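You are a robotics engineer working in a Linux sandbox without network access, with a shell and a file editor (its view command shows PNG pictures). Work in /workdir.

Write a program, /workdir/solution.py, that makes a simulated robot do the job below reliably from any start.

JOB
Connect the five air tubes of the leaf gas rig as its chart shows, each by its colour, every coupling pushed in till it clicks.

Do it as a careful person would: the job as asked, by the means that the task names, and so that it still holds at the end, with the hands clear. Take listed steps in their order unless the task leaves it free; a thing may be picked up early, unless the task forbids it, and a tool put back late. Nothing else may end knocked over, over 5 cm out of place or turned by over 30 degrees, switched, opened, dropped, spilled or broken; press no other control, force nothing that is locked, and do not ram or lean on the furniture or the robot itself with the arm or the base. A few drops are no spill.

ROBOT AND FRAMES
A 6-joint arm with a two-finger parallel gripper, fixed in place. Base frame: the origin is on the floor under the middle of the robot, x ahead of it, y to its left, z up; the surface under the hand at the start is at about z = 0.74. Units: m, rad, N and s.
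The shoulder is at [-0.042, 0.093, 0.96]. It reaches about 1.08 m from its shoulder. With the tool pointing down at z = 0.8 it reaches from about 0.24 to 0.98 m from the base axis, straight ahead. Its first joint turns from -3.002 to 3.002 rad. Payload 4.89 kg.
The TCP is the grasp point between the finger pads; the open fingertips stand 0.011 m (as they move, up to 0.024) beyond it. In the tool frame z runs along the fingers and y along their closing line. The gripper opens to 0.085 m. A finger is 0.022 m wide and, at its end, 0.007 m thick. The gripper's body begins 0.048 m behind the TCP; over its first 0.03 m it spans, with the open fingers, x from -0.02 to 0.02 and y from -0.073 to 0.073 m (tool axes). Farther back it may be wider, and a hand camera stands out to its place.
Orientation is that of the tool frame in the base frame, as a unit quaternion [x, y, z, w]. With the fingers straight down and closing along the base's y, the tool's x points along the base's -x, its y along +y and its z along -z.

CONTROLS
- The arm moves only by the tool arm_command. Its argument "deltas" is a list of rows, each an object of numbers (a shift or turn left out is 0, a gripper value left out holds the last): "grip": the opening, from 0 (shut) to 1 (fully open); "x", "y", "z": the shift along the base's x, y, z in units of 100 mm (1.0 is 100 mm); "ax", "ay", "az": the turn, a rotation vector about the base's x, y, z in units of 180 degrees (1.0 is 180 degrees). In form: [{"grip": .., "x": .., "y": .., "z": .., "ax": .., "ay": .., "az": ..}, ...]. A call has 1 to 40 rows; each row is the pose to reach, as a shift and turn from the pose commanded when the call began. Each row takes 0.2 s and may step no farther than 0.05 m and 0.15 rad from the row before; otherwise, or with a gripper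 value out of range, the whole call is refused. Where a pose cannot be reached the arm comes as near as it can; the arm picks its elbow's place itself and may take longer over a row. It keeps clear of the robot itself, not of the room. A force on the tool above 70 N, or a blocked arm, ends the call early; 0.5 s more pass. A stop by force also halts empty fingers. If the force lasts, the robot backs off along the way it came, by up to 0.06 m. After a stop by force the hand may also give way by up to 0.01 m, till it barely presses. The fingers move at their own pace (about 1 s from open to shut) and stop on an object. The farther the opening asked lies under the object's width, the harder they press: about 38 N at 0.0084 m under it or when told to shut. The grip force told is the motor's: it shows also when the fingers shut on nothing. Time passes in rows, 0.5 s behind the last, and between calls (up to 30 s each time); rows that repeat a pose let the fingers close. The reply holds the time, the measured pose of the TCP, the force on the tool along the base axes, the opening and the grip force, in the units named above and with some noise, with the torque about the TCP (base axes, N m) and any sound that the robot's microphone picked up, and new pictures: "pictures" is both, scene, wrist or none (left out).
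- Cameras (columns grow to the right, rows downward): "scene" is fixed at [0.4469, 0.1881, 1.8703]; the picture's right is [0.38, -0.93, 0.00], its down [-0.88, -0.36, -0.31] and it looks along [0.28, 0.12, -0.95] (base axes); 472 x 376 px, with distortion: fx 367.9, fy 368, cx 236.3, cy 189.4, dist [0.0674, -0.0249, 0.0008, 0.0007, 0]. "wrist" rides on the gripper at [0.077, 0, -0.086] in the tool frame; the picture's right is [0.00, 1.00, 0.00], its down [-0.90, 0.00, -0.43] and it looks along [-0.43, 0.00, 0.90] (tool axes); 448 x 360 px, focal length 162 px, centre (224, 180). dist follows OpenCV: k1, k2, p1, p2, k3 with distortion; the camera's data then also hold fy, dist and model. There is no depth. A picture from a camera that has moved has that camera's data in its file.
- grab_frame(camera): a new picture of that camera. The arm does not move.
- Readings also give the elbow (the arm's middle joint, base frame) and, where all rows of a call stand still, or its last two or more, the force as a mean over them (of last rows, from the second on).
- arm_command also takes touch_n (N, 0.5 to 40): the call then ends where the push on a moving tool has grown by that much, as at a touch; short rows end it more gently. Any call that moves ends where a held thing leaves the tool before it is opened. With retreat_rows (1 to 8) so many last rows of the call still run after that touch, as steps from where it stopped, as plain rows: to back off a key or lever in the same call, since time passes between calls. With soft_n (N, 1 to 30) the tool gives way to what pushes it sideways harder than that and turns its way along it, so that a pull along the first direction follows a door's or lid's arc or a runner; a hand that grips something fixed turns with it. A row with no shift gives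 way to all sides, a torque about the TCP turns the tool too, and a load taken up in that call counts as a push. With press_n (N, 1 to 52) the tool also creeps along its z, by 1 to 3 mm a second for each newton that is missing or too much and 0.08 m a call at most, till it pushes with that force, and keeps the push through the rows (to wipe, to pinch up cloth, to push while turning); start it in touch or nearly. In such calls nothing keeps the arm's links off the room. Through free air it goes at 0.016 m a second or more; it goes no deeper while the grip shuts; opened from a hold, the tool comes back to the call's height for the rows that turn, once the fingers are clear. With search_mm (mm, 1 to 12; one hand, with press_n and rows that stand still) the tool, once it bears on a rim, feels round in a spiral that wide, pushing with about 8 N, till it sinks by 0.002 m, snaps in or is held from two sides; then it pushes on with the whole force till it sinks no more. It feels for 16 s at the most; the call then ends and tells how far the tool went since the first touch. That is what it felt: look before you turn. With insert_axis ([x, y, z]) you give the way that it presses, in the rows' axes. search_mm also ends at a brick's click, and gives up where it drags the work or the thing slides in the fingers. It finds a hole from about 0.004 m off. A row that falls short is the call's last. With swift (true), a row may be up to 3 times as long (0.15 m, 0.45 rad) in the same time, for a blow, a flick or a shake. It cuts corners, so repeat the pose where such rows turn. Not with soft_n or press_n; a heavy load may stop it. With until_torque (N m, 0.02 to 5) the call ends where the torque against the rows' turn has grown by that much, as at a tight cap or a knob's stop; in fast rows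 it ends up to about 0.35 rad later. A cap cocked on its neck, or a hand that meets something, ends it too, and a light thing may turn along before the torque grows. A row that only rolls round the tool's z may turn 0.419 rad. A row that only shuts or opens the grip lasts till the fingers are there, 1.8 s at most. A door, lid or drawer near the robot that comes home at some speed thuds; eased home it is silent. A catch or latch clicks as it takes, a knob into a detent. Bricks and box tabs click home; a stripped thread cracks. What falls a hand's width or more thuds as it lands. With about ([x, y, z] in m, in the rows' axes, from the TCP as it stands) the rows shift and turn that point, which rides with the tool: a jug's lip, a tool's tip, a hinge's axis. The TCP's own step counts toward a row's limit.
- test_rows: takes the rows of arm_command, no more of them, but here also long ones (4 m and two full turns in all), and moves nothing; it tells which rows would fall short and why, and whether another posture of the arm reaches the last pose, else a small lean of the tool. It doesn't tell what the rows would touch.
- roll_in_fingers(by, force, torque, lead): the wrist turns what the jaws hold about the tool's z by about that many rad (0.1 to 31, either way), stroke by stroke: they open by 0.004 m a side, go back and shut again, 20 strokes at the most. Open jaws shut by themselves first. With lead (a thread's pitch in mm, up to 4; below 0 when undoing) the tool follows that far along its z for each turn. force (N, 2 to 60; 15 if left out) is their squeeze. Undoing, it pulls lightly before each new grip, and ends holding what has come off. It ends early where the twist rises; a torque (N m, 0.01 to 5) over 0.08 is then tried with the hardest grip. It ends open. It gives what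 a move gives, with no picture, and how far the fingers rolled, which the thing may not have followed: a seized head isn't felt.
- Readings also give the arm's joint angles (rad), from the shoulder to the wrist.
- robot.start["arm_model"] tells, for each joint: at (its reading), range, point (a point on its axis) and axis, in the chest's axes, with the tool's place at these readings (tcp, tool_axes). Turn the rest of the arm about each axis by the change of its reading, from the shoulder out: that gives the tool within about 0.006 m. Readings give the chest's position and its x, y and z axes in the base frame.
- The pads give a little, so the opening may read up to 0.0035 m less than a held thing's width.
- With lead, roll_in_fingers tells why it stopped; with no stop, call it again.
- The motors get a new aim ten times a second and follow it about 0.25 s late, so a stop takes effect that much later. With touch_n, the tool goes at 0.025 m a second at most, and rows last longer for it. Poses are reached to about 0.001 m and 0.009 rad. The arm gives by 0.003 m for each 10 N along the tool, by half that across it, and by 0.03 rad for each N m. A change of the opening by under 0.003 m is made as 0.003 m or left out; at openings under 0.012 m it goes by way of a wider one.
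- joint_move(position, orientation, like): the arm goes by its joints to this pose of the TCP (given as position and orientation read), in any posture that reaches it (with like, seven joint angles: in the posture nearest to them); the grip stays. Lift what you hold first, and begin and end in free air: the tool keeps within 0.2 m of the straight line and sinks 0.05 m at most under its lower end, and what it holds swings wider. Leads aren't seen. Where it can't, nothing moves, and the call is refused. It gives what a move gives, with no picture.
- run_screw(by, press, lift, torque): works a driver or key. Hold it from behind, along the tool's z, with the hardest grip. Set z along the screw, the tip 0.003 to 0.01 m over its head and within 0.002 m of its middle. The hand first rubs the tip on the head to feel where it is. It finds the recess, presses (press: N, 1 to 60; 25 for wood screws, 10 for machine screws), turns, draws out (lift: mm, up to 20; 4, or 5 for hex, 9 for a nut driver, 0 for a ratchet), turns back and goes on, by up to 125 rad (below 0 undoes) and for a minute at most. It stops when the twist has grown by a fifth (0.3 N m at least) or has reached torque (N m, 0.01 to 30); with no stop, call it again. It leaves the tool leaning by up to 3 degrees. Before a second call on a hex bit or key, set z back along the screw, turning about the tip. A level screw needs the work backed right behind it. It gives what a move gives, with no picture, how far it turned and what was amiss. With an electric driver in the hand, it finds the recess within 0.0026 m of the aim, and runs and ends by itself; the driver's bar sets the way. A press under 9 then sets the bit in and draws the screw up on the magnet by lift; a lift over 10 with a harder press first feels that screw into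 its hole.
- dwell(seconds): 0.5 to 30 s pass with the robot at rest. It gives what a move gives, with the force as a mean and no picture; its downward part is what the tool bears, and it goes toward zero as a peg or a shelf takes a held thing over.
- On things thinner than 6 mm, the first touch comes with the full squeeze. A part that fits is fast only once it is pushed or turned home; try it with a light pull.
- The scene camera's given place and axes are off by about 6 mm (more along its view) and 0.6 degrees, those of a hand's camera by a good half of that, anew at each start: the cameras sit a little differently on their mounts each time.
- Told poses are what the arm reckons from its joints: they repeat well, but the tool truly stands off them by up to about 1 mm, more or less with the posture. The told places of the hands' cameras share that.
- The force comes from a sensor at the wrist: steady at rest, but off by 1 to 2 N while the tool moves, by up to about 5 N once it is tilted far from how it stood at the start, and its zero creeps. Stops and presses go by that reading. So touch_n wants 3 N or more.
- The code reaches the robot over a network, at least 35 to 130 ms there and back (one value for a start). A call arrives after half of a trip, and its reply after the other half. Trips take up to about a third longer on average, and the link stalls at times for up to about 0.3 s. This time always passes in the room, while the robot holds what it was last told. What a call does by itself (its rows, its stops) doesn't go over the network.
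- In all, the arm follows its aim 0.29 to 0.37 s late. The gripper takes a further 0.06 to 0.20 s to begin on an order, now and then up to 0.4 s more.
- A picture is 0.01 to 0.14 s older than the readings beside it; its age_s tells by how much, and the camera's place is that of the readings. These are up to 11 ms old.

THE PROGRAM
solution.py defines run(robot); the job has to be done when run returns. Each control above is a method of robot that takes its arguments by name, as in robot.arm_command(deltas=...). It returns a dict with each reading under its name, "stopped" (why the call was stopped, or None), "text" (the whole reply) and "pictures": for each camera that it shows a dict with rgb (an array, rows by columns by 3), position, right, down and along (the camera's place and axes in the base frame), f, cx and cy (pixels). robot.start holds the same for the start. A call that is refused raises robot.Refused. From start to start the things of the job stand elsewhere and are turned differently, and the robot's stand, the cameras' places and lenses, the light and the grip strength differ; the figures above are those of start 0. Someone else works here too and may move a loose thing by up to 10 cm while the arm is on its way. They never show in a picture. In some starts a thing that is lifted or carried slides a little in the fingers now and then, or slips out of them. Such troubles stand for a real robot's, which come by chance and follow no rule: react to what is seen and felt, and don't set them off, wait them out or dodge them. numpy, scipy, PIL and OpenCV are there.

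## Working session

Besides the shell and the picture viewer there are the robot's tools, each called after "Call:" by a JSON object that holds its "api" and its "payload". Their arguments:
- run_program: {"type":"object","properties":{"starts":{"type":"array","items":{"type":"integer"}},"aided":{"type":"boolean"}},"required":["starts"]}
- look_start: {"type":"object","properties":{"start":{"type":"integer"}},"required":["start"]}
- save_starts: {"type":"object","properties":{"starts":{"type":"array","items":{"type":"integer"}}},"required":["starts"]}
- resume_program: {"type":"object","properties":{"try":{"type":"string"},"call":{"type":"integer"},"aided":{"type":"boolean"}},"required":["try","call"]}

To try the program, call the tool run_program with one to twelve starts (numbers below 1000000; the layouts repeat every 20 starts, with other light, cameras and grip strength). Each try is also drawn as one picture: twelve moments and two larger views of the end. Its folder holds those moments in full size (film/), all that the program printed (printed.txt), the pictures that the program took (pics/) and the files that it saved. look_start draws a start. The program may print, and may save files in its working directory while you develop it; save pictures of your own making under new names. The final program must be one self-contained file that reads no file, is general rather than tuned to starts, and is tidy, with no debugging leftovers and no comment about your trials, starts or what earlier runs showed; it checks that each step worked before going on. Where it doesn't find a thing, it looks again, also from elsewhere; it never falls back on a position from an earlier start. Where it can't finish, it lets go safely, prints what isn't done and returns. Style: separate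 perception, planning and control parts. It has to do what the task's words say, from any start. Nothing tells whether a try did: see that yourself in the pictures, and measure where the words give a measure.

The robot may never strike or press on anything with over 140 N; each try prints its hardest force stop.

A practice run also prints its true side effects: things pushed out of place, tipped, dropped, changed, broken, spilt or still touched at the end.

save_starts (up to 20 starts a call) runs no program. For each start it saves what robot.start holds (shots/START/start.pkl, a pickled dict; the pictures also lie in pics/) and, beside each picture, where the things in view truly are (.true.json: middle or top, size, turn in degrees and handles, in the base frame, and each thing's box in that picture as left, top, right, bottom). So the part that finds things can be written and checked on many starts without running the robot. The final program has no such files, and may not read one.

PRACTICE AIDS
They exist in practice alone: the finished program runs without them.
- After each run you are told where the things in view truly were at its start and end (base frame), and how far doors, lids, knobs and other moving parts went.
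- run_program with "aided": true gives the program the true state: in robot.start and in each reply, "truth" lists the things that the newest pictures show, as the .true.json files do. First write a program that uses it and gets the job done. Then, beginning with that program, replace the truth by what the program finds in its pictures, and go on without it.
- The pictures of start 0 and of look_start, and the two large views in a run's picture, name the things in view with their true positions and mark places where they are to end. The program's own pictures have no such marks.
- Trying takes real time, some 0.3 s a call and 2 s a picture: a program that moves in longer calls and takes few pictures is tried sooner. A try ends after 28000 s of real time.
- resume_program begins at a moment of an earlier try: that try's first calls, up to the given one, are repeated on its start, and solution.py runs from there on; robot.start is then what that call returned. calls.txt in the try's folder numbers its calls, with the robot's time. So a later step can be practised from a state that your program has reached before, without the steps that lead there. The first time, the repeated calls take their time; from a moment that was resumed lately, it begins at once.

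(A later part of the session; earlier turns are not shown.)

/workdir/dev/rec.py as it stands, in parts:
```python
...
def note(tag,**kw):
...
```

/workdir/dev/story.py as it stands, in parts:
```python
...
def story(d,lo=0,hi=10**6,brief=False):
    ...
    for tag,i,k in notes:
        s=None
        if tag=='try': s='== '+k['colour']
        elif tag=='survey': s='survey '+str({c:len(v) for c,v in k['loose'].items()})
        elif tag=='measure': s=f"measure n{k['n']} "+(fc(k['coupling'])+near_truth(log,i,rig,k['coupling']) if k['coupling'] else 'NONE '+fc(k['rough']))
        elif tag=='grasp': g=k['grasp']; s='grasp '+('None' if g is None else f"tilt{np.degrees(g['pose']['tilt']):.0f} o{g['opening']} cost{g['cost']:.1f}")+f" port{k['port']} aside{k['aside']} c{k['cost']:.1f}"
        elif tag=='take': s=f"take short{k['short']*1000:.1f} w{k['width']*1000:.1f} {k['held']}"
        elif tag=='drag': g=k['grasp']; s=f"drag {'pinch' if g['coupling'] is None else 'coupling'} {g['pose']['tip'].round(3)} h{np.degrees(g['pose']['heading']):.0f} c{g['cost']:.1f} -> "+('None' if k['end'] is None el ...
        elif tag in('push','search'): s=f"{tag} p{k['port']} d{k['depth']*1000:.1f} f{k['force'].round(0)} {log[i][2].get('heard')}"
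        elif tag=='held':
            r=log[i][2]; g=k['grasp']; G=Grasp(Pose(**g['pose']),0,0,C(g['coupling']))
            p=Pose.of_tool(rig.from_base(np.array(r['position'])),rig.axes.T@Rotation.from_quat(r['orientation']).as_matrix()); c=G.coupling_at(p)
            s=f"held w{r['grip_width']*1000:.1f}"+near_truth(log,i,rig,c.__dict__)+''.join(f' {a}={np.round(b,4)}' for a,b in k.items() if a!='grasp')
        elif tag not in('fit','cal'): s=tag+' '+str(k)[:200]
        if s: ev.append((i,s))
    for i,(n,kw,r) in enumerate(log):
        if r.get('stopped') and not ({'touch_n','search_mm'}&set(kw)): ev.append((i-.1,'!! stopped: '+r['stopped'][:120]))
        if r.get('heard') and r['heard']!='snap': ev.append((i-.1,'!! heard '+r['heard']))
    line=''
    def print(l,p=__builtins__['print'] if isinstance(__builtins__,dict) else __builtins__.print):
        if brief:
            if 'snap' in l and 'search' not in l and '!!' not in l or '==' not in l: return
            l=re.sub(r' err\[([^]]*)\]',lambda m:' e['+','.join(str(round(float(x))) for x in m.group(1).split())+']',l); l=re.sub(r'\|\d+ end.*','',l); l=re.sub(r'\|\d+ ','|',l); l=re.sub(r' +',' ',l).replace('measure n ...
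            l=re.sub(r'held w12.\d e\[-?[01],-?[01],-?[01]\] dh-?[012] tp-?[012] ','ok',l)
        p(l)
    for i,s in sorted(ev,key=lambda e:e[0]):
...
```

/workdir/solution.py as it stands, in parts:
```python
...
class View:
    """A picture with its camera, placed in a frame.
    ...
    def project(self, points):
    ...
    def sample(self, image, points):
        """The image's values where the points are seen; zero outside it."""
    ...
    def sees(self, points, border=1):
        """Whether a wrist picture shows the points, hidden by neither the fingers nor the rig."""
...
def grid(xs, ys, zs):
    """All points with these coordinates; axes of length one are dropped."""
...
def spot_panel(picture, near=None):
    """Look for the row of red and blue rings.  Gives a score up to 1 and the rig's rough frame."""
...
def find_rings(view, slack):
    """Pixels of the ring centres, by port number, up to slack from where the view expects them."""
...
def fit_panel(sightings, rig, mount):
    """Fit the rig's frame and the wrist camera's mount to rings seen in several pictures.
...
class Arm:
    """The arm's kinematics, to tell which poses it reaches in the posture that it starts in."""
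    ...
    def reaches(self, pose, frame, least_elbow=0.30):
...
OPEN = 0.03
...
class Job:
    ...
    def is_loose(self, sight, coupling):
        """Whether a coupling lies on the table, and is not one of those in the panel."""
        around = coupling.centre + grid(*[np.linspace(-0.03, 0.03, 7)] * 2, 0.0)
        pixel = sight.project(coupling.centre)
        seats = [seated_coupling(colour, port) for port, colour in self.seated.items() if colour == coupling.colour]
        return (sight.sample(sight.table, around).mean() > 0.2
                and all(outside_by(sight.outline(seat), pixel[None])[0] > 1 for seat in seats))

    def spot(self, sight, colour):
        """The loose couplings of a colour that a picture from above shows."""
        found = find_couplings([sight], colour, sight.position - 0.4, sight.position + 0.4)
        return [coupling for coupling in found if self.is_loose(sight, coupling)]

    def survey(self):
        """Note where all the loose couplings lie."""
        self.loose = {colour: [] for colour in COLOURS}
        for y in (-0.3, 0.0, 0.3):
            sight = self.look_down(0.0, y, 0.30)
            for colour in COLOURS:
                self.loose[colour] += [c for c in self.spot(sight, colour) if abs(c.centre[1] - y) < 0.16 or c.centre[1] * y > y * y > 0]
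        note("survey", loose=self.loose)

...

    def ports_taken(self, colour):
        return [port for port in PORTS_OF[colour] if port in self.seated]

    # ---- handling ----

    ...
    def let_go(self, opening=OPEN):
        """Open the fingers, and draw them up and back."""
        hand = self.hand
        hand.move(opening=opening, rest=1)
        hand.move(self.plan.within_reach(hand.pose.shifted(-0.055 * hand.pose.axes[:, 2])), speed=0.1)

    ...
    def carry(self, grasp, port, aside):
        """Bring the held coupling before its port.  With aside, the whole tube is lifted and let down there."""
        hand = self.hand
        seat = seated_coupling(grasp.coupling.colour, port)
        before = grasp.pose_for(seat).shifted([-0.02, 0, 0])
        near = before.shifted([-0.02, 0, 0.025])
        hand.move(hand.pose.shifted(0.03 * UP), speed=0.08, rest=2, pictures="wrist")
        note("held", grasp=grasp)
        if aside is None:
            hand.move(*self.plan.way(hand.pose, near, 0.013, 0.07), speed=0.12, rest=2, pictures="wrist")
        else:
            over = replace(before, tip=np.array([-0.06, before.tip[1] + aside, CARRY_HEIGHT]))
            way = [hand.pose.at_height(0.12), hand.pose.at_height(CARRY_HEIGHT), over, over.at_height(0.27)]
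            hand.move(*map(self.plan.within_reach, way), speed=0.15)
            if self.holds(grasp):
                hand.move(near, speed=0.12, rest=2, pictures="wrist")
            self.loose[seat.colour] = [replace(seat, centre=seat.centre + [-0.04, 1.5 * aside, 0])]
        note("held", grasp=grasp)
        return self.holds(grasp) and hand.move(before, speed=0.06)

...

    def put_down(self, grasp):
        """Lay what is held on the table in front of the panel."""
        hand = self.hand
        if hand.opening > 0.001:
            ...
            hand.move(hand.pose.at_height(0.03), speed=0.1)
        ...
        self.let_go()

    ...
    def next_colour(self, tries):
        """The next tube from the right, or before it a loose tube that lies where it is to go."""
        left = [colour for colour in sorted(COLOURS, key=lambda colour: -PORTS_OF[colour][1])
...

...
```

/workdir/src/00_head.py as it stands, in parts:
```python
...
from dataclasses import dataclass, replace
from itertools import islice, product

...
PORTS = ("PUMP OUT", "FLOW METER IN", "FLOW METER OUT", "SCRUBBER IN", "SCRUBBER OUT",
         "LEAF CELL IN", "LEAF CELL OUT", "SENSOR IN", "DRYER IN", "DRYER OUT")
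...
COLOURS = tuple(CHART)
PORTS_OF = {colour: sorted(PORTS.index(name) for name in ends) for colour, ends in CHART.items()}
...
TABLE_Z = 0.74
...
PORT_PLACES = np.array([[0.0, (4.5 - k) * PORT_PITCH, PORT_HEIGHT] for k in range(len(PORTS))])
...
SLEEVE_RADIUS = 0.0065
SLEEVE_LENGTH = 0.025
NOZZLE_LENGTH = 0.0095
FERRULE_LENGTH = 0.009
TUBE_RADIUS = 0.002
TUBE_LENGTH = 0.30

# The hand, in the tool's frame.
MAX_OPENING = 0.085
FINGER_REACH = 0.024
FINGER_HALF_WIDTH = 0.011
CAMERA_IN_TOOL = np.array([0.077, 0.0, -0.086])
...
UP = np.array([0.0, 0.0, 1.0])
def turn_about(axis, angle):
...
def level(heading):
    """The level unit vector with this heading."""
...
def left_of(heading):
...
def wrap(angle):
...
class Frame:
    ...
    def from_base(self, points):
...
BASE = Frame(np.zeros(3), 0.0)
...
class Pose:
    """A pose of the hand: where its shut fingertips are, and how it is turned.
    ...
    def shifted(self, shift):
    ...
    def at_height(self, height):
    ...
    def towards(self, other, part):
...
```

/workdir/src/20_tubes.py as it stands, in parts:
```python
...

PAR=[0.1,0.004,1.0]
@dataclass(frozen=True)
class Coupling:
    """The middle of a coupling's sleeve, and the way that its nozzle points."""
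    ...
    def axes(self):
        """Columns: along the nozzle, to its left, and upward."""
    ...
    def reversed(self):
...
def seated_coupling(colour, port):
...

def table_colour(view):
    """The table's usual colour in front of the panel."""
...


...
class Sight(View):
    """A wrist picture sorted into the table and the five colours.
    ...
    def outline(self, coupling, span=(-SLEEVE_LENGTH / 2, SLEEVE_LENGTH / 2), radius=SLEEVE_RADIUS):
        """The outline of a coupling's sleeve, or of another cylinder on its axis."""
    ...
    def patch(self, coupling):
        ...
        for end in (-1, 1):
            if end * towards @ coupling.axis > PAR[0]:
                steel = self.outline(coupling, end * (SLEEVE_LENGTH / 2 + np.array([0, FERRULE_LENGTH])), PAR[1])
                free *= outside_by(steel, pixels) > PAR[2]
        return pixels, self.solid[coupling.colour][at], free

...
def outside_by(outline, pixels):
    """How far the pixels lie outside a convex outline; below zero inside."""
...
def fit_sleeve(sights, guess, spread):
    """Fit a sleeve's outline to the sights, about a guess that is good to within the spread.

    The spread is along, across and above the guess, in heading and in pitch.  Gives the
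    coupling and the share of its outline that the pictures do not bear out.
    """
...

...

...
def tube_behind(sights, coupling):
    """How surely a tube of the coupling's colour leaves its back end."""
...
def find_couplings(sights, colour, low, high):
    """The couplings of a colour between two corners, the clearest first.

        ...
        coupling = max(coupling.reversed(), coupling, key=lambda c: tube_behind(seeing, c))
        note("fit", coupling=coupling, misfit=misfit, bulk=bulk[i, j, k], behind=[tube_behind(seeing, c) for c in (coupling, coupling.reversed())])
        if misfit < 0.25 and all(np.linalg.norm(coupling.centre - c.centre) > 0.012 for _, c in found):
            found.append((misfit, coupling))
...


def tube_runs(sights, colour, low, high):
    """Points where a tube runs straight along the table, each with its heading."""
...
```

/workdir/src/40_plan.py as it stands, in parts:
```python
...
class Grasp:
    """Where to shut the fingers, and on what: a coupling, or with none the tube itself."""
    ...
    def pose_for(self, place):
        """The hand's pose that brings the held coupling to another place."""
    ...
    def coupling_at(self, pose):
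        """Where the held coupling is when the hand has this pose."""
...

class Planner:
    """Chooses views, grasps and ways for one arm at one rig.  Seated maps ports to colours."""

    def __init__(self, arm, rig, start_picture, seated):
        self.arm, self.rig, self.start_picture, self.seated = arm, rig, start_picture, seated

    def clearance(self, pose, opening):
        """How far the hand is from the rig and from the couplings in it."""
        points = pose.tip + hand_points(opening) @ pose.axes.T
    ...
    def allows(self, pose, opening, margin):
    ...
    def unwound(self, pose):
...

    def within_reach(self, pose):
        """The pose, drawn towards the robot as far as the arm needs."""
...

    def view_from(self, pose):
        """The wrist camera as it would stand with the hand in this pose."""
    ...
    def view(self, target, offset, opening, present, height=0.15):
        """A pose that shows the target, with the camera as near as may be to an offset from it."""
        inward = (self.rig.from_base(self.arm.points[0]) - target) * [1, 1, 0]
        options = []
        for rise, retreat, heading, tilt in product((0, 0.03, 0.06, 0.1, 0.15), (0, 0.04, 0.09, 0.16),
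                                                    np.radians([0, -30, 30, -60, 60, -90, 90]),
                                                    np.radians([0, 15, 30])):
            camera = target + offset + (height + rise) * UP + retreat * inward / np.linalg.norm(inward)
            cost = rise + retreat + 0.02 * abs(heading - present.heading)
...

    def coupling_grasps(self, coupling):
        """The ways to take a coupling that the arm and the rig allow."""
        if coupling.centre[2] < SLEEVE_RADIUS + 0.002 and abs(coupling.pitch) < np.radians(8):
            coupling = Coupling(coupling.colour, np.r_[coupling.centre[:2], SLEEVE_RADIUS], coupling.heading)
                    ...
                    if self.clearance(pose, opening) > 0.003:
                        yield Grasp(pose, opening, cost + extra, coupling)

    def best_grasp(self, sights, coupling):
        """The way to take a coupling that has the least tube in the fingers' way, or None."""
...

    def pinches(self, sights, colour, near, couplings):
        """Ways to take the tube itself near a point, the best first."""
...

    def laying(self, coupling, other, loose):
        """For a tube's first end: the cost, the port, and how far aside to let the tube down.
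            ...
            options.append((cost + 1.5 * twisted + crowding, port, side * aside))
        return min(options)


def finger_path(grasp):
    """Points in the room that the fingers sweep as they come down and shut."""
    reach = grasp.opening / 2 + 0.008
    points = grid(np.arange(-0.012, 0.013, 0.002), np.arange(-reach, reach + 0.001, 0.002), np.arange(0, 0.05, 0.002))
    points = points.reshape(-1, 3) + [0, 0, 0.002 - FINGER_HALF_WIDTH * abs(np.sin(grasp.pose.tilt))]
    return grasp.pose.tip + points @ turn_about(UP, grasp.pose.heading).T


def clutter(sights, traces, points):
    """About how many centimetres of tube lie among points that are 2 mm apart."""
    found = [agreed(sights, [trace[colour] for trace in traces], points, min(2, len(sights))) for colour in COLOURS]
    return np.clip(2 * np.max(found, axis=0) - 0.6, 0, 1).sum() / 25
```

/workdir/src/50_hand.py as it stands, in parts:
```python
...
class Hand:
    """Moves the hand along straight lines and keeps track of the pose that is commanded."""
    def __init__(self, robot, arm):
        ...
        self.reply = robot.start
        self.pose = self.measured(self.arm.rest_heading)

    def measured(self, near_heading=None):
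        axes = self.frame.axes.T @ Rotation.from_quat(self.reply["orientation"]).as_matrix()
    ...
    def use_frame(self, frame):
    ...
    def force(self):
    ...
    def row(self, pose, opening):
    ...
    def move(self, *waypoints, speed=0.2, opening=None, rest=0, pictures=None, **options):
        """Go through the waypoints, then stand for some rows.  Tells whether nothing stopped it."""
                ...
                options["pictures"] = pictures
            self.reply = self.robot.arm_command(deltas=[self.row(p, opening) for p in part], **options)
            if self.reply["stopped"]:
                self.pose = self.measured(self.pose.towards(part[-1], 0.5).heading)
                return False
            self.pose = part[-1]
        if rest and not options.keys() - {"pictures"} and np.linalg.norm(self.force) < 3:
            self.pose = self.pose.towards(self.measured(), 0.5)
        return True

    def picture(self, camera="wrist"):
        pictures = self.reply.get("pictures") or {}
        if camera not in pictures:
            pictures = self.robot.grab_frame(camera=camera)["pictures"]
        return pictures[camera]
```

View /workdir/v/sc.png

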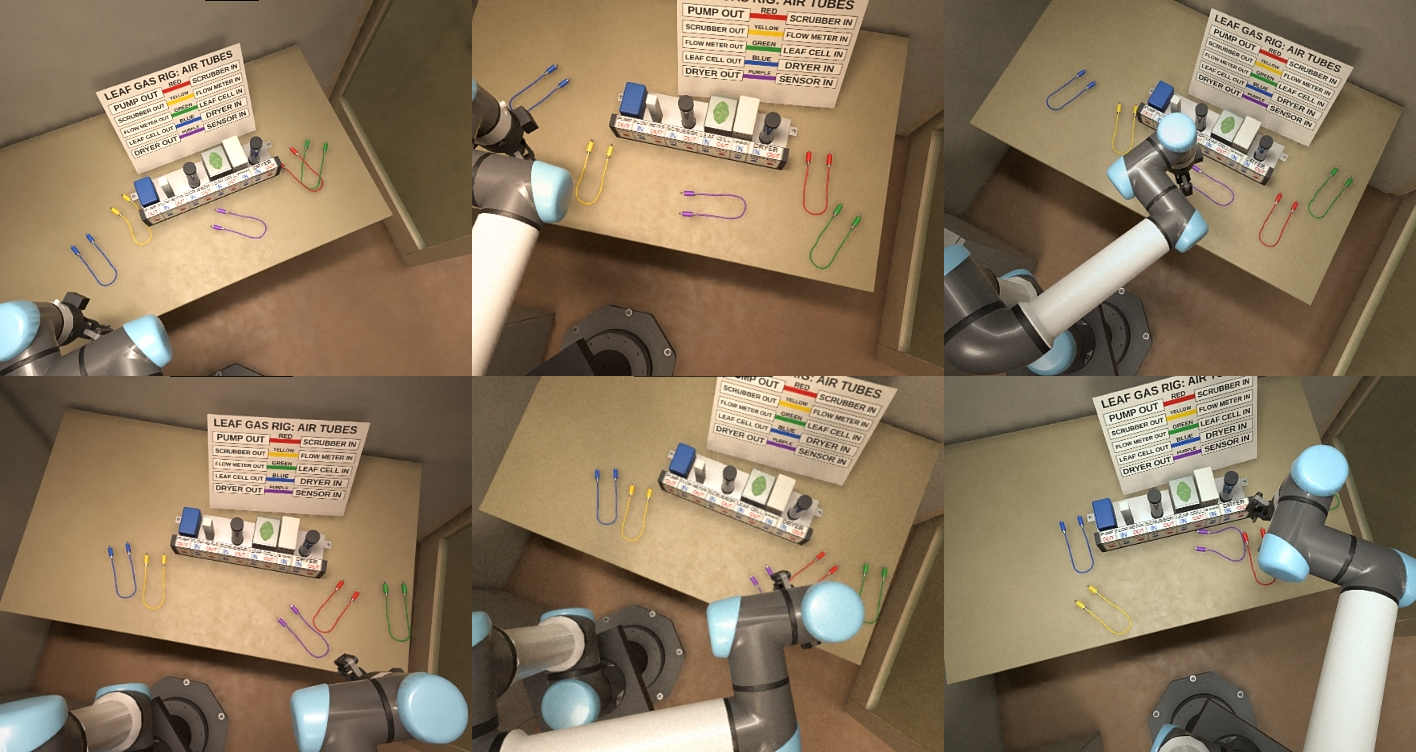

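```bash
cd /workdir && cp -r src /tmp/src_v1 && python3 - <<'E'
import re
p='src/20_tubes.py'; s=open(p).read()
s=s.replace("PAR=[0.1,0.004,1.0]\n","").replace("> PAR[0]","> 0.1").replace(", PAR[1])",", STEEL_RADIUS)").replace("> PAR[2]","> 2")
s=s.replace('''        note("fit", coupling=coupling, misfit=misfit, bulk=bulk[i, j, k], behind=[tube_behind(seeing, c) for c in (coupling, coupling.reversed())])\n''','')
s=s.replace('''def tube_runs(''','''def coupling_in_port(sights, colour, port):
    """The coupling of this colour as it sits in a port, or None."""
    seat = seated_coupling(colour, port)
    points = seat.centre + grid(np.linspace(-0.012, 0.008, 11), 0.0, 0.0)
    seeing = [sight for sight in sights if sight.sees(seat.centre, 10)]
    cover = max((sight.sample(sight.solid[colour], points).mean() for sight in seeing), default=0)
    note("cover", port=port, cover=cover, n=len(seeing))
    if cover < 0.35:
        return None
    return fit_sleeve(seeing, seat, [0.01, 0.001, 0.001, 0.05, 0.05])[0]


def tube_runs(''')
open(p,'w').write(s)
p='src/00_head.py'; s=open(p).read()
s=s.replace("FERRULE_LENGTH = 0.009\n","FERRULE_LENGTH = 0.009\nSTEEL_RADIUS = 0.0045\n").replace("TUBE_LENGTH = 0.30\n","")
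s=s.replace("MAX_OPENING = 0.085\n","MAX_OPENING = 0.085\nOPEN = 0.03\n")
open(p,'w').write(s)

p='src/40_plan.py'; s=open(p).read()
a=s.index('class Planner:'); b=s.index('    def clearance(')
s=s[:a]+'''class Planner:
    """Chooses views, grasps and ways for one arm at one rig.  Seated maps ports to colours."""

    def __init__(self, arm, rig, start_picture, seated):
        self.arm, self.rig, self.start_picture, self.seated = arm, rig, start_picture, seated
        self.failed_grasps = []

'''+s[b:]
a=s.index('    def within_reach('); b=s.index('    def view_from(')
s=s[:a]+'''    def inward(self, point):
        """The level direction from a point towards the robot."""
        way = (self.rig.from_base(self.arm.points[0]) - point) * [1, 1, 0]
        return way / np.linalg.norm(way)

    def within_reach(self, pose):
        """The pose, drawn towards the robot as far as the arm needs."""
        for distance in np.arange(0, 0.3, 0.02):
            nearer = pose.shifted(distance * self.inward(pose.tip))
            if self.arm.reaches(nearer, self.rig):
                return nearer
        return pose

    def way(self, start, end, opening, least_height=0.06):
        """Waypoints from one pose to another that pass over the tubes, clear of the rig and within reach."""
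        margin = min(0.008, self.clearance(start, opening) - 0.002, self.clearance(end, opening) - 0.002)
        clear = []
        for retreat, height in product((0, 0.05, 0.11), np.arange(least_height, 0.36, 0.03)):
            over = [self.within_reach(pose.at_height(max(height, pose.tip[2])).shifted(retreat * self.inward(pose.tip)))
                    for pose in (start, end)]
            between = [a.towards(b, part) for a, b, count in ((start, over[0], 5), (*over, 24), (over[1], end, 5))
                       for part in np.arange(1, count + 1) / count]
            way = [pose for pose, at in zip(over, (start, end)) if np.linalg.norm(pose.tip - at.tip) > 0.002] + [end]
            if all(self.clearance(pose, opening) > margin for pose in between):
                if all(self.arm.reaches(pose, self.rig, least_elbow=0.2) for pose in between[6:-4:2]):
                    return way
                clear.append(way)
        return clear[0] if clear else way

'''+s[b:]
s=s.replace('''        inward = (self.rig.from_base(self.arm.points[0]) - target) * [1, 1, 0]
        options = []
''','''        options = []
''').replace("retreat * inward / np.linalg.norm(inward)","retreat * self.inward(target)")
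s=s.replace("abs(coupling.pitch) < np.radians(8)","abs(coupling.pitch) < np.radians(5)")
s=s.replace('''                        yield Grasp(pose, opening, cost + extra, coupling)
''','''                        yield Grasp(pose, opening, cost + extra + self.distrust(pose), coupling)
''')
s=s.replace('''    def coupling_grasps(self, coupling):''','''    def distrust(self, pose):
        """An added cost where grasps have failed before, most of all for the same tilt."""
        near = [failed.pose for failed in self.failed_grasps if np.linalg.norm(failed.pose.tip - pose.tip) < 0.012]
        return len(near) ** 2 * 0.8 + sum(abs(other.tilt - pose.tilt) < 0.06 for other in near)

    def coupling_grasps(self, coupling):''')
a=s.index('    def pinches('); b=s.index('    def laying(')
s=s[:a]+'''    def pinches(self, sight, coupling, avoid):
        """Ways to take a coupling's tube near it, but not near the couplings to avoid; the best first."""
        options = []
        for point, heading in tube_runs([sight], coupling.colour, coupling.centre - 0.17, coupling.centre + 0.17):
            if all(np.linalg.norm(point - other.centre) > 0.032 for other in [coupling, *avoid]):
                grasp = Grasp(Pose(np.r_[point[:2], 0.0005], heading), 0.022, 0.0)
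                points = finger_path(grasp)
                points = points[np.abs((points - point) @ left_of(heading)) > 0.006]
                behind = np.linalg.norm(point - coupling.centre + 0.04 * coupling.axis)
                cost = clutter([sight], [sight.trace], points) + 30 * behind + 3 * self.distrust(grasp.pose)
                options.append((cost, grasp))
        for cost, grasp in sorted(options, key=lambda option: option[0]):
            for tilt, half_turn in product(np.radians([0, 20]), (0, np.pi)):
                heading = wrap(2 * grasp.pose.heading) / 2 + half_turn
                pose = self.unwound(Pose(grasp.pose.tip + FINGER_HALF_WIDTH * np.sin(tilt) * UP, heading, tilt))
                if self.allows(pose, grasp.opening, 0.005):
                    yield Grasp(pose, grasp.opening, cost)
                    break

    def free_place(self, sight, grasp, coupling, anchor):
        """Where to move a grasp so that its coupling lies free on the table, or None.

        The anchor is the port that holds the tube's other end, if any does.
        """
        options = []
        for distance, way, turn in product((0.04, 0.07, 0.11, 0.16), np.radians(np.arange(0, 360, 30)),
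                                           (0, np.clip(-wrap(coupling.heading), -0.8, 0.8))):
            end = replace(grasp.pose.shifted(distance * level(way)), heading=grasp.pose.heading + turn)
            centre = end.tip + turn_about(UP, turn) @ (coupling.centre - grasp.pose.tip)
            moved = Coupling(coupling.colour, np.r_[centre[:2], SLEEVE_RADIUS], coupling.heading + turn)
            around = moved.centre + grid(*[np.linspace(-0.03, 0.03, 13)] * 2, -0.003).reshape(-1, 3)
            free = sight.sample(np.maximum(sight.table, sight.trace[coupling.colour]), around) * sight.sees(around)
            cost = 8 * distance + 0.5 * abs(turn) + 12 * np.mean(1 - free)
            if grasp.coupling is None:  # a tube is better pulled than pushed
                cost += 25 * max((end.tip - grasp.pose.tip) @ (coupling.centre - grasp.pose.tip), 0) / 0.1
            if anchor is not None:
                cost += 40 * max(np.linalg.norm(moved.centre - PORT_PLACES[anchor]) - 0.16, 0)
            options.append((cost, end, moved))
        for _, end, moved in sorted(options, key=lambda option: option[0]):
            hold = self.unwound(Pose(moved.centre, moved.heading, np.radians(16)))
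            slid = [grasp.pose.towards(end, part).shifted(0.01 * UP) for part in np.linspace(0.2, 1, 5)]
            if (self.clearance(hold, OPEN) > 0.02 and self.arm.reaches(hold, self.rig, least_elbow=0.6)
                    and all(self.allows(pose, grasp.opening, 0.003) for pose in slid)):
                return end
        return None

'''+s[b:]
open(p,'w').write(s)

p='src/50_hand.py'; s=open(p).read()
s=s.replace('''        self.pose = self.measured(self.arm.rest_heading)
''','''        self.pose = self.measured(self.arm.rest_heading)
        self.sounds = []
''')
a=s.index('            self.reply = self.robot.arm_command('); b=s.index('    def picture(')
s=s[:a]+'''            self.reply = self.robot.arm_command(deltas=[self.row(p, opening) for p in part], **options)
            self.sounds.append(self.reply.get("heard") or "")
            if self.reply["stopped"] or "out of reach" in self.reply["text"]:
                self.pose = self.measured(self.pose.towards(part[-1], 0.5).heading)
                return False
            self.pose = part[-1]
        if rest and not options.keys() - {"pictures"} and np.linalg.norm(self.force) < 3:
            self.pose = self.pose.towards(self.measured(), 0.5)
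        return True

    def has_heard(self, sound):
        """Whether the microphone has picked up this sound since it was last asked about."""
        heard = any(sound in some for some in self.sounds)
        self.sounds = [some.replace(sound, "") for some in self.sounds if some]
        return heard

'''+s[b:]
open(p,'w').write(s)
E
cat > src/55_eye.py <<'E'
def guess_rig(hand):
    """Rough frames of the rig, from both cameras; for each further one the arm goes elsewhere."""
    def best():
        return max((spot_panel(hand.picture(camera)) for camera in ("scene", "wrist")), key=lambda found: found[0])

    x, y, height = hand.pose.tip
    score, rig = best()
    if score > 0.7:
        yield rig
    ahead = np.arctan2(y, x)
    ahead += np.clip(wrap(np.arctan2(rig.origin[1], rig.origin[0]) - ahead), -1.0, 1.0)
    for bearing in ahead + np.array([0.0, 0.5, -0.5, 0.25, -0.25]):
        hand.use_frame(BASE)
        hand.move(hand.pose.at_height(height), Pose(0.42 * level(bearing) + height * UP, bearing, np.radians(30)),
                  rest=2, pictures="both")
        score, rig = best()
        if score > 0.55:
            yield rig


def calibrate(hand, rig):
    """Look at the rings from all sides.  Gives the rig's frame, the camera's mount and the table's colour, or None."""
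    hand.use_frame(rig)
    hand.move(Pose(np.array([-0.15, 0, 0.20]), 0, np.radians(30)), rest=2, pictures="wrist", opening=OPEN)
    first = hand.picture()
    _, rig = spot_panel(first, rig)
    sightings = [(first, find_rings(View(first, rig), 0.03))]
    note("first", rings=len(sightings[0][1]))
    if len(sightings[0][1]) < 6:
        return None
    rig, mount, misfit = fit_panel(sightings, rig, np.zeros(6))
    for *tip, heading, tilt in ((-0.09, 0.10, 0.08, -35, 35), (-0.06, 0.10, 0.07, 0, 18),
                                (-0.07, 0.0, 0.12, 40, 0), (-0.07, 0.0, 0.12, -40, 0),
                                (-0.06, -0.10, 0.07, 0, 18), (-0.09, -0.10, 0.08, 35, 35)):
        hand.use_frame(rig)
        hand.move(Pose(np.array(tip), *np.radians([heading, tilt])), rest=2, pictures="wrist")
        picture = hand.picture()
        rings = find_rings(View(picture, rig, mount), 0.008)
        if rings:
            sightings.append((picture, rings))
            rig, mount, misfit = fit_panel(sightings, rig, mount)
    note("rings", n=[len(rings) for _, rings in sightings], misfit=misfit)
    if len(sightings) < 4 or misfit > 0.5:
        return None
    hand.use_frame(rig)
    return rig, mount, table_colour(View(first, rig, mount))


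class Scout:
    """Takes the wrist camera round to find couplings, and remembers where the loose ones were seen."""

    def __init__(self, hand, plan, calibration):
        self.hand, self.plan, self.calibration = hand, plan, calibration
        self.loose = {colour: [] for colour in COLOURS}

    def sight(self):
        return Sight(self.hand.picture(), *self.calibration)

    def look(self, pose):
        self.hand.move(*self.plan.way(self.hand.pose, pose, OPEN), rest=2, pictures="wrist", opening=OPEN)
        return self.sight()

    def look_down(self, x, y, height, tilt=0.0):
        """Look down from over a place, or from as near to it as the rig and the arm allow."""
        pose = Pose(np.array([min(x, 0.12), y, height]), 0.0, np.radians(tilt))
        while self.plan.clearance(pose, OPEN) < 0.015:
            pose = pose.shifted([-0.01, 0, 0.02])
        return self.look(self.plan.within_reach(pose))

    def is_loose(self, sight, coupling):
        """Whether a coupling lies on the table, and is not one of those in the panel."""
        around = coupling.centre + grid(*[np.linspace(-0.03, 0.03, 7)] * 2, 0.0)
        pixel = sight.project(coupling.centre)
        seats = [seated_coupling(coupling.colour, port) for port in self.plan.ports_taken(coupling.colour)]
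        return (sight.sample(sight.table, around).mean() > 0.2
                and all(outside_by(sight.outline(seat), pixel[None])[0] > 1 for seat in seats))

    def spot(self, sight, colour):
        """The loose couplings of a colour that a picture from above shows."""
        found = find_couplings([sight], colour, sight.position - 0.4, sight.position + 0.4)
        return [coupling for coupling in found if self.is_loose(sight, coupling)]

    def survey(self):
        """Note where all the loose couplings lie."""
        for y, low, high in ((-0.3, -1.0, -0.15), (0.0, -0.15, 0.15), (0.3, 0.15, 1.0)):
            sight = self.look_down(0.0, y, 0.30)
            for colour in COLOURS:
                self.loose[colour] += [c for c in self.spot(sight, colour) if low < c.centre[1] < high]
        note("survey", loose=self.loose)

    def search(self, colour):
        """Look for the loose couplings of a colour, first where they were last, and give them."""
        taken = self.plan.ports_taken(colour)
        places = []
        if self.loose[colour]:
            x, y, _ = np.mean([coupling.centre for coupling in self.loose[colour]], axis=0)
            places.append((x + 0.06, y, 0.14 if taken else 0.2))
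        if taken:
            y = PORT_PLACES[taken[0]][1]
            places += [(-0.03, y + 0.1, 0.16), (-0.03, y - 0.1, 0.16), (-0.1, y, 0.25),
                       (-0.04, y + 0.08, 0.1, 30), (-0.04, y - 0.08, 0.1, 30), (0.1, y, 0.25)]
        else:
            places += [(x, y, 0.3) for x in (0.0, 0.12, -0.1) for y in (-0.35, 0.0, 0.35, 0.6)]
            places += [(-0.04, y, 0.1, 30) for y in (-0.15, 0.0, 0.15)]
        for place in places:
            self.loose[colour] = self.spot(self.look_down(*place), colour)[:3 - len(taken)]
            if self.loose[colour]:
                break
        note("search", colour=colour, n=len(self.loose[colour]), k=places.index(place))
        return self.loose[colour]

    def look_round(self, target, heading):
        """Close sights of a place from up to three sides."""
        across, along = left_of(wrap(2 * heading) / 2), level(wrap(2 * heading) / 2)
        sights = []
        for offset in (0.05 * across - 0.06 * along, 0.0 * along, -0.05 * across - 0.06 * along):
            pose = self.plan.view(target, offset, OPEN, self.hand.pose)
            if pose is not None:
                sights.append(self.look(pose))
        return sights

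    def measure(self, rough):
        """Gives a loose coupling as it is measured from close by, or None, and the sights."""
        sights = self.look_round(rough.centre, rough.heading)
        found = []
        if len(sights) > 1:
            found = find_couplings(sights, rough.colour, rough.centre - 0.045, rough.centre + 0.045)
        found = [coupling for coupling in found if self.is_loose(sights[0], coupling)]
        coupling = min(found, key=lambda c: np.linalg.norm(c.centre - rough.centre), default=None)
        note("measure", rough=rough, coupling=coupling, n=len(sights))
        return coupling, sights

    def inspect(self, port, colour):
        """Gives the coupling in a port as it is measured from close by, or None, and the sights."""
        sights = self.look_round(seated_coupling(colour, port).centre - [0.015, 0, 0], 0.0)
        return coupling_in_port(sights, colour, port), sights

    def doubtful_ports(self):
        """The ports that were plugged, but do not look so from in front of the panel."""
        sights = [self.look_down(-0.03, y, 0.11, 10) for y in (-0.17, -0.085, 0.0, 0.085, 0.17)]
        doubtful = []
        for port, colour in self.plan.seated.items():
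            nearest = sorted(sights, key=lambda sight: abs(sight.position[1] - PORT_PLACES[port][1]))[:2]
            coupling = coupling_in_port(nearest, colour, port)
            note("port", port=port, gap=None if coupling is None else gap_to_panel(coupling))
            if coupling is None or gap_to_panel(coupling) > MOST_GAP:
                doubtful.append(port)
        return doubtful


E
cat > src/60_job.py <<'E'
CARRY_HEIGHT = 0.33
MOST_TRIES = 14
# Where to try the nozzle next when it meets the panel: to the left, up, and tipped up by degrees.
PROBES = ((0, 0, 0), (0, 0.0015, 4), (0, -0.003, 0), (0, 0.0035, 7), (0.003, 0, 0), (-0.003, 0, 0),
          (0, -0.006, 0), (0, 0.006, 9))


class Fitter:
    """Takes, carries and plugs couplings, and checks each step by grip, force and sound."""

    def __init__(self, hand, plan, scout):
        self.hand, self.plan, self.scout = hand, plan, scout

    def holds(self, grasp):
        width, slack = (2 * TUBE_RADIUS, 0.003) if grasp.coupling is None else (2 * SLEEVE_RADIUS, 0.0012)
        return abs(self.hand.opening + 0.0003 - width) < slack

    def take(self, grasp):
        """Go down round a coupling or a tube and shut the fingers.  Gives the grasp as it came about, or None."""
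        hand, pose = self.hand, grasp.pose
        if not hand.move(*self.plan.way(hand.pose, pose.shifted(0.045 * UP), OPEN), opening=grasp.opening):
            self.plan.failed_grasps.append(grasp)
            return None
        if hand.move(pose.shifted(0.016 * UP), speed=0.08) and hand.move(pose, speed=0.025, touch_n=4, rest=1):
            short = 0.0
        else:
            short = max(hand.pose.tip[2] - pose.tip[2], 0.0)
        held = False
        if short < 0.0035:
            grasp = replace(grasp, pose=pose.shifted(short * UP))
            hand.move(grasp.pose, opening=grasp.opening, rest=1)
            hand.move(opening=0, rest=1)
            held = self.holds(grasp)
        note("take", grasp=grasp, short=short, width=hand.opening, held=held)
        if held:
            return grasp
        self.plan.failed_grasps.append(grasp)
        self.let_go(grasp.opening)
        return None

    def let_go(self, opening=OPEN):
        """Open the fingers, and draw them up and back."""
        hand = self.hand
        hand.move(opening=opening, rest=1)
        hand.move(self.plan.within_reach(hand.pose.shifted(-0.055 * hand.pose.axes[:, 2])), speed=0.1)

    def set_down(self, end, opening):
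        """Bring what is held to a place on the table, gently enough not to pull on its tube, and let go."""
        hand = self.hand
        height = max(hand.pose.tip[2], 0.016)
        hand.move(hand.pose.at_height(height), end.at_height(height), speed=0.025, touch_n=4)
        hand.move(hand.pose.at_height(end.tip[2] + 0.001), speed=0.025, touch_n=4)
        self.let_go(opening)

    def make_way(self, grasp, coupling):
        """Move a coupling that cannot be plugged from where it lies: by this grasp, or else by its tube."""
        colour, (x, y, _) = coupling.colour, coupling.centre
        sight = self.scout.look_down(min(x, 0.05), y, 0.22)
        taken = self.plan.ports_taken(colour)
        others = self.scout.loose[colour] + [seated_coupling(colour, port) for port in taken]
        pinches = islice(self.plan.pinches(sight, coupling, others), 8)
        for grasp in chain([] if grasp is None else [grasp], pinches):
            end = self.plan.free_place(sight, grasp, coupling, taken[0] if taken else None)
            note("drag", grasp=grasp, end=end)
            if end is not None:
                if self.take(grasp):
                    self.set_down(end, grasp.opening)
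                    self.scout.loose[colour] = [replace(coupling, centre=coupling.centre + end.tip - grasp.pose.tip)]
                return True
        return False

    def carry(self, grasp, port, aside):
        """Bring the held coupling before its port.  With aside, the whole tube is lifted and let down there."""
        hand, plan = self.hand, self.plan
        seat = seated_coupling(grasp.coupling.colour, port)
        before = grasp.pose_for(seat).shifted([-0.02, 0, 0])
        near = before.shifted([-0.02, 0, 0.025])
        lifted = plan.within_reach(hand.pose.shifted(0.03 * UP))
        if aside is None:
            legs = [(plan.way(lifted, near, 2 * SLEEVE_RADIUS, 0.07), 0.12)]
        else:
            high = hand.pose.at_height(CARRY_HEIGHT)
            over = replace(before, tip=np.array([-0.06, before.tip[1] + aside, CARRY_HEIGHT]))
            corner = [high.shifted([-0.06 - high.tip[0], 0, 0])] if high.tip[0] > -0.02 else []
            way = [high.at_height(0.12), high, *corner, over, over.at_height(0.27)]
            legs = [([plan.within_reach(pose) for pose in way], 0.15), ([near], 0.12)]
        for way, speed in [([lifted], 0.08), *legs]:
            if not (hand.move(*way, speed=speed) and self.holds(grasp)):
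                self.scout.loose[seat.colour] = [grasp.coupling_at(hand.pose)]
                return False
        self.scout.loose[seat.colour] = [replace(seat, centre=seat.centre + [-0.04, 1.5 * (aside or 0), 0])]
        hand.move(rest=1, pictures="wrist"); note("held", grasp=grasp)
        return hand.move(before, speed=0.06)

    def push(self, home):
        """Push the nozzle in by small steps till it clicks, and back out if it is stopped first."""
        hand = self.hand
        outside = home.shifted([-NOZZLE_LENGTH - 0.005, 0, 0])
        hand.move(outside, speed=0.03, rest=3)
        hand.has_heard("snap")
        free = hand.force[0]
        trail = []
        for aim in (-0.008, -0.006, -0.004, 0.0, 0.003, 0.006, 0.009, 0.012):
            moved = hand.move(home.shifted([aim, 0, 0]), speed=0.015, rest=3)
            push, depth = free - hand.force[0], hand.measured().tip[0] - home.tip[0]
            trail.append((round(depth * 1000, 1), round(push)))
            if hand.has_heard("snap"):
                note("pushed", ok=True, trail=trail)
                return True
            if not moved or push > (12 if depth < -0.0065 else 38):
                break
        note("pushed", ok=False, trail=trail)
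        hand.move(outside, speed=0.03)
        return False

    def push_in(self, grasp, port):
        """Push the held coupling into the port, feeling round for it if need be.  Tells whether it clicked."""
        seat = seated_coupling(grasp.coupling.colour, port)
        for left, up, pitch in PROBES:
            if not self.holds(grasp):
                break
            if self.push(grasp.pose_for(replace(seat, centre=seat.centre + [0, left, up], pitch=np.radians(pitch)))):
                return True
        return False

    def put_down(self, grasp):
        """Lay the coupling on a free place in front of the panel, if it is still held."""
        hand, plan, colour = self.hand, self.plan, grasp.coupling.colour
        if hand.opening < TUBE_RADIUS / 2:
            hand.move(opening=OPEN, rest=1)
            return
        x, y, _ = hand.pose.tip
        flat = Coupling(colour, np.array([min(x, -0.07), y, SLEEVE_RADIUS]), hand.pose.heading)
        low = replace(grasp, pose=grasp.pose_for(flat), coupling=flat)
        hand.move(hand.pose.shifted([min(-0.04 - x, 0), 0, 0]), speed=0.06)
        hand.move(plan.within_reach(low.pose.at_height(0.12).shifted([0.02, 0, 0])), speed=0.1, rest=2, pictures="wrist")
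        taken = plan.ports_taken(colour)
        end = plan.free_place(self.scout.sight(), low, flat, taken[0] if taken else None) or low.pose
        note("put_down", end=end)
        hand.move(end.at_height(0.07), end.at_height(0.03), speed=0.08)
        self.set_down(end, OPEN)
        self.scout.loose[colour] = [low.coupling_at(end)]

    def plug(self, grasp, port, brought):
        """Push in a coupling that was brought to its port and let go; put it down if that fails."""
        if brought and self.push_in(grasp, port):
            self.plan.seated[port] = grasp.coupling.colour
            self.hand.move(self.hand.measured(), speed=0.03)
            self.let_go()
        else:
            self.put_down(grasp)


class Job:
    """Works through the tubes till every port of the chart is seen to be plugged."""

    def __init__(self, hand, plan, calibration):
        self.hand, self.plan = hand, plan
        self.scout = Scout(hand, plan, calibration)
        self.fitter = Fitter(hand, plan, self.scout)
        self.tries = dict.fromkeys(COLOURS, 0)

    def plug_an_end(self, colour):
        """One attempt to bring an end of this tube into a port, or at least to a better place."""
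        plan, scout, fitter = self.plan, self.scout, self.fitter
        stuck = []
        for rough, port, aside in plan.ends_to_try(scout.search(colour), scout.loose):
            if not any(plan.coupling_grasps(rough)):
                stuck.append((None, rough))
                continue
            coupling, sights = scout.measure(rough)
            if coupling is None:
                if self.tries[colour] > 3:
                    stuck.append((None, rough))
                continue
            grasp = plan.best_grasp(sights, coupling)
            note("grasp", grasp=grasp, port=port, aside=aside, cost=0)
            if grasp is None or not grasp.can_plug or grasp.cost > 2:
                stuck.append((grasp if grasp is not None and grasp.cost < 6 else None, coupling))
                continue
            grasp = fitter.take(grasp)
            if grasp is not None:
                fitter.plug(grasp, port, fitter.carry(grasp, port, aside))
            return
        for grasp, coupling in sorted(stuck, key=lambda option: option[0] is None):
            if fitter.make_way(grasp, coupling):
                return

    def check_ports(self):
        """Look at the plugged ports.  An empty one is to be done again, and a coupling that stands out is pushed home."""
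        for port in self.scout.doubtful_ports():
            coupling, sights = self.scout.inspect(port, self.plan.seated[port])
            note("inspect", port=port, gap=None if coupling is None else gap_to_panel(coupling))
            if coupling is not None and gap_to_panel(coupling) <= MOST_GAP:
                continue
            del self.plan.seated[port]
            grasp = None if coupling is None else self.plan.best_grasp(sights, coupling)
            if grasp is not None and grasp.can_plug and self.fitter.take(grasp):
                self.fitter.plug(grasp, port, True)

    def next_colour(self):
        """The next tube from the right, or before it a loose tube that lies where it is to go."""
        left = [colour for colour in sorted(COLOURS, key=lambda colour: -PORTS_OF[colour][1])
                if len(self.plan.ports_taken(colour)) < 2 and self.tries[colour] < MOST_TRIES]
        for colour in left:
            if self.plan.ports_taken(colour):
                return colour
        for colour in left[1:]:
            high, low = PORT_PLACES[PORTS_OF[left[0]], 1]
            if any(low - 0.05 < c.centre[1] < high + 0.03 and c.centre[0] < 0 for c in self.scout.loose[colour]):
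                return colour
        return left[0] if left else None

    def run(self):
        self.scout.survey()
        while self.next_colour() is not None:
            colour = self.next_colour()
            self.tries[colour] += 1
            note("try", colour=colour)
            self.plug_an_end(colour)
            if self.hand.has_heard("pop") or self.next_colour() is None:
                self.check_ports()
        self.scout.look_down(-0.1, 0.0, 0.2)
        note("end", seated=dict(self.plan.seated), tries=self.tries)


def run(robot):
    arm = Arm(robot.start)
    hand = Hand(robot, arm)
    seated = {}
    try:
        calibration = next(filter(None, (calibrate(hand, rig) for rig in guess_rig(hand))), None)
        if calibration is None:
            print("The rig's panel was not found.")
        else:
            note("cal", rig=calibration[0], mount=calibration[1], table=calibration[2])
            Job(hand, Planner(arm, calibration[0], robot.start["pictures"]["wrist"], seated), calibration).run()
    except robot.Refused as refusal:
        print(f"Stopped, as a move was refused: {refusal}")
        hand.withdraw()
    missing = [f"{colour} to {PORTS[port]}" for colour in COLOURS for port in PORTS_OF[colour] if port not in seated]
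    print("Not connected: " + ", ".join(missing) if missing else "All five tubes are connected.")
E
python3 - <<'E'
p='/workdir/src/40_plan.py'; s=open(p).read()
s=s.replace('''    def clearance(self, pose, opening):''','''    def ports_taken(self, colour):
        return [port for port in PORTS_OF[colour] if port in self.seated]

    def clearance(self, pose, opening):''')
s=s.replace('''        return min(options)


def finger_path''','''        return min(options)

    def ends_to_try(self, couplings, loose):
        """A tube's loose couplings, the easiest first, each with its port and, for a first end, the way aside."""
        options = []
        for coupling in couplings:
            free = [port for port in PORTS_OF[coupling.colour] if port not in self.seated]
            cost, port, aside = 0.0, free[0], None
            if len(free) == 2:
                other = next((end for end in couplings if end is not coupling), None)
                around = [thing for colour, some in loose.items() if colour != coupling.colour for thing in some]
                cost, port, aside = self.laying(coupling, other, around)
            cost += min((grasp.cost for grasp in self.coupling_grasps(coupling)), default=10)
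            options.append((cost, coupling, port, aside))
        return [option[1:] for option in sorted(options, key=lambda option: option[0])]


def finger_path''')
open(p,'w').write(s)
p='/workdir/src/00_head.py'; s=open(p).read()
s=s.replace("import islice, product","import chain, islice, product")
s=s.replace("TUBE_RADIUS = 0.002\n","TUBE_RADIUS = 0.002\nMOST_GAP = 0.003  # between the panel and the sleeve of a coupling that has clicked\n")
open(p,'w').write(s)
p='/workdir/src/20_tubes.py'; s=open(p).read()
s=s.replace('''def table_colour(''','''def gap_to_panel(coupling):
    return -coupling.centre[0] - SLEEVE_LENGTH / 2


def table_colour(''')
open(p,'w').write(s)
p='/workdir/src/50_hand.py'; s=open(p).read()
s=s.replace('''    def has_heard(''','''    def withdraw(self):
        """Lower what is held till it touches, let go, and rise."""
        self.pose = self.measured()
        if 0.001 < self.opening < 0.018:
            table = self.frame.from_base(TABLE_Z * UP)[2]
            self.move(self.pose.at_height(table + 0.005), speed=0.025, touch_n=4)
        self.move(opening=OPEN, rest=1)
        self.move(self.pose.shifted(0.1 * UP), speed=0.1)

    def has_heard(''')
open(p,'w').write(s)
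p='/workdir/dev/story.py'; s=open(p).read()
s=s.replace("elif tag in('push','search'): s=f\"{tag} p{k['port']} d{k['depth']*1000:.1f} f{k['force'].round(0)} {log[i][2].get('heard')}\"",
"""elif tag=='pushed': s=('snap ' if k['ok'] else 'MISS ')+' '.join('%g:%d'%t if isinstance(t,tuple) else '%g:%d'%tuple(t) for t in k['trail'])
        elif tag=='search': s=None if k['k']==0 else f"SEARCH{k['k']} n{k['n']}"
        elif tag=='port': s=f"p{k['port']}:"+('None' if k['gap'] is None else '%.1f'%(k['gap']*1000))
        elif tag=='cover': s='c%.2f'%k['cover']
        elif tag=='put_down': s='put_down '+str(k['end']['tip'].round(3))""")
s=s.replace("if 'snap' in l and 'search' not in l and '!!' not in l or '==' not in l: return","if 'snap' in l and 'MISS' not in l and 'SEARCH' not in l and 'inspect' not in l and '!!' not in l or '==' not in l: return")
s=s.replace("        if r.get('heard') and","        if 'out of reach' in r.get('text',''): ev.append((i-.1,'!! reach'))\n        if r.get('heard') and")
open(p,'w').write(s)
E
cat > dev/build.sh <<'E'
cd /workdir; cat src/*.py dev/rec.py > solution.py; python3 -m pyflakes solution.py 2>/dev/null || python3 -c "import ast;ast.parse(open('solution.py').read())"
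E
sh dev/build.sh; python3 -c "import solution"; wc -l solution.py
```

```text
1319 solution.py
```

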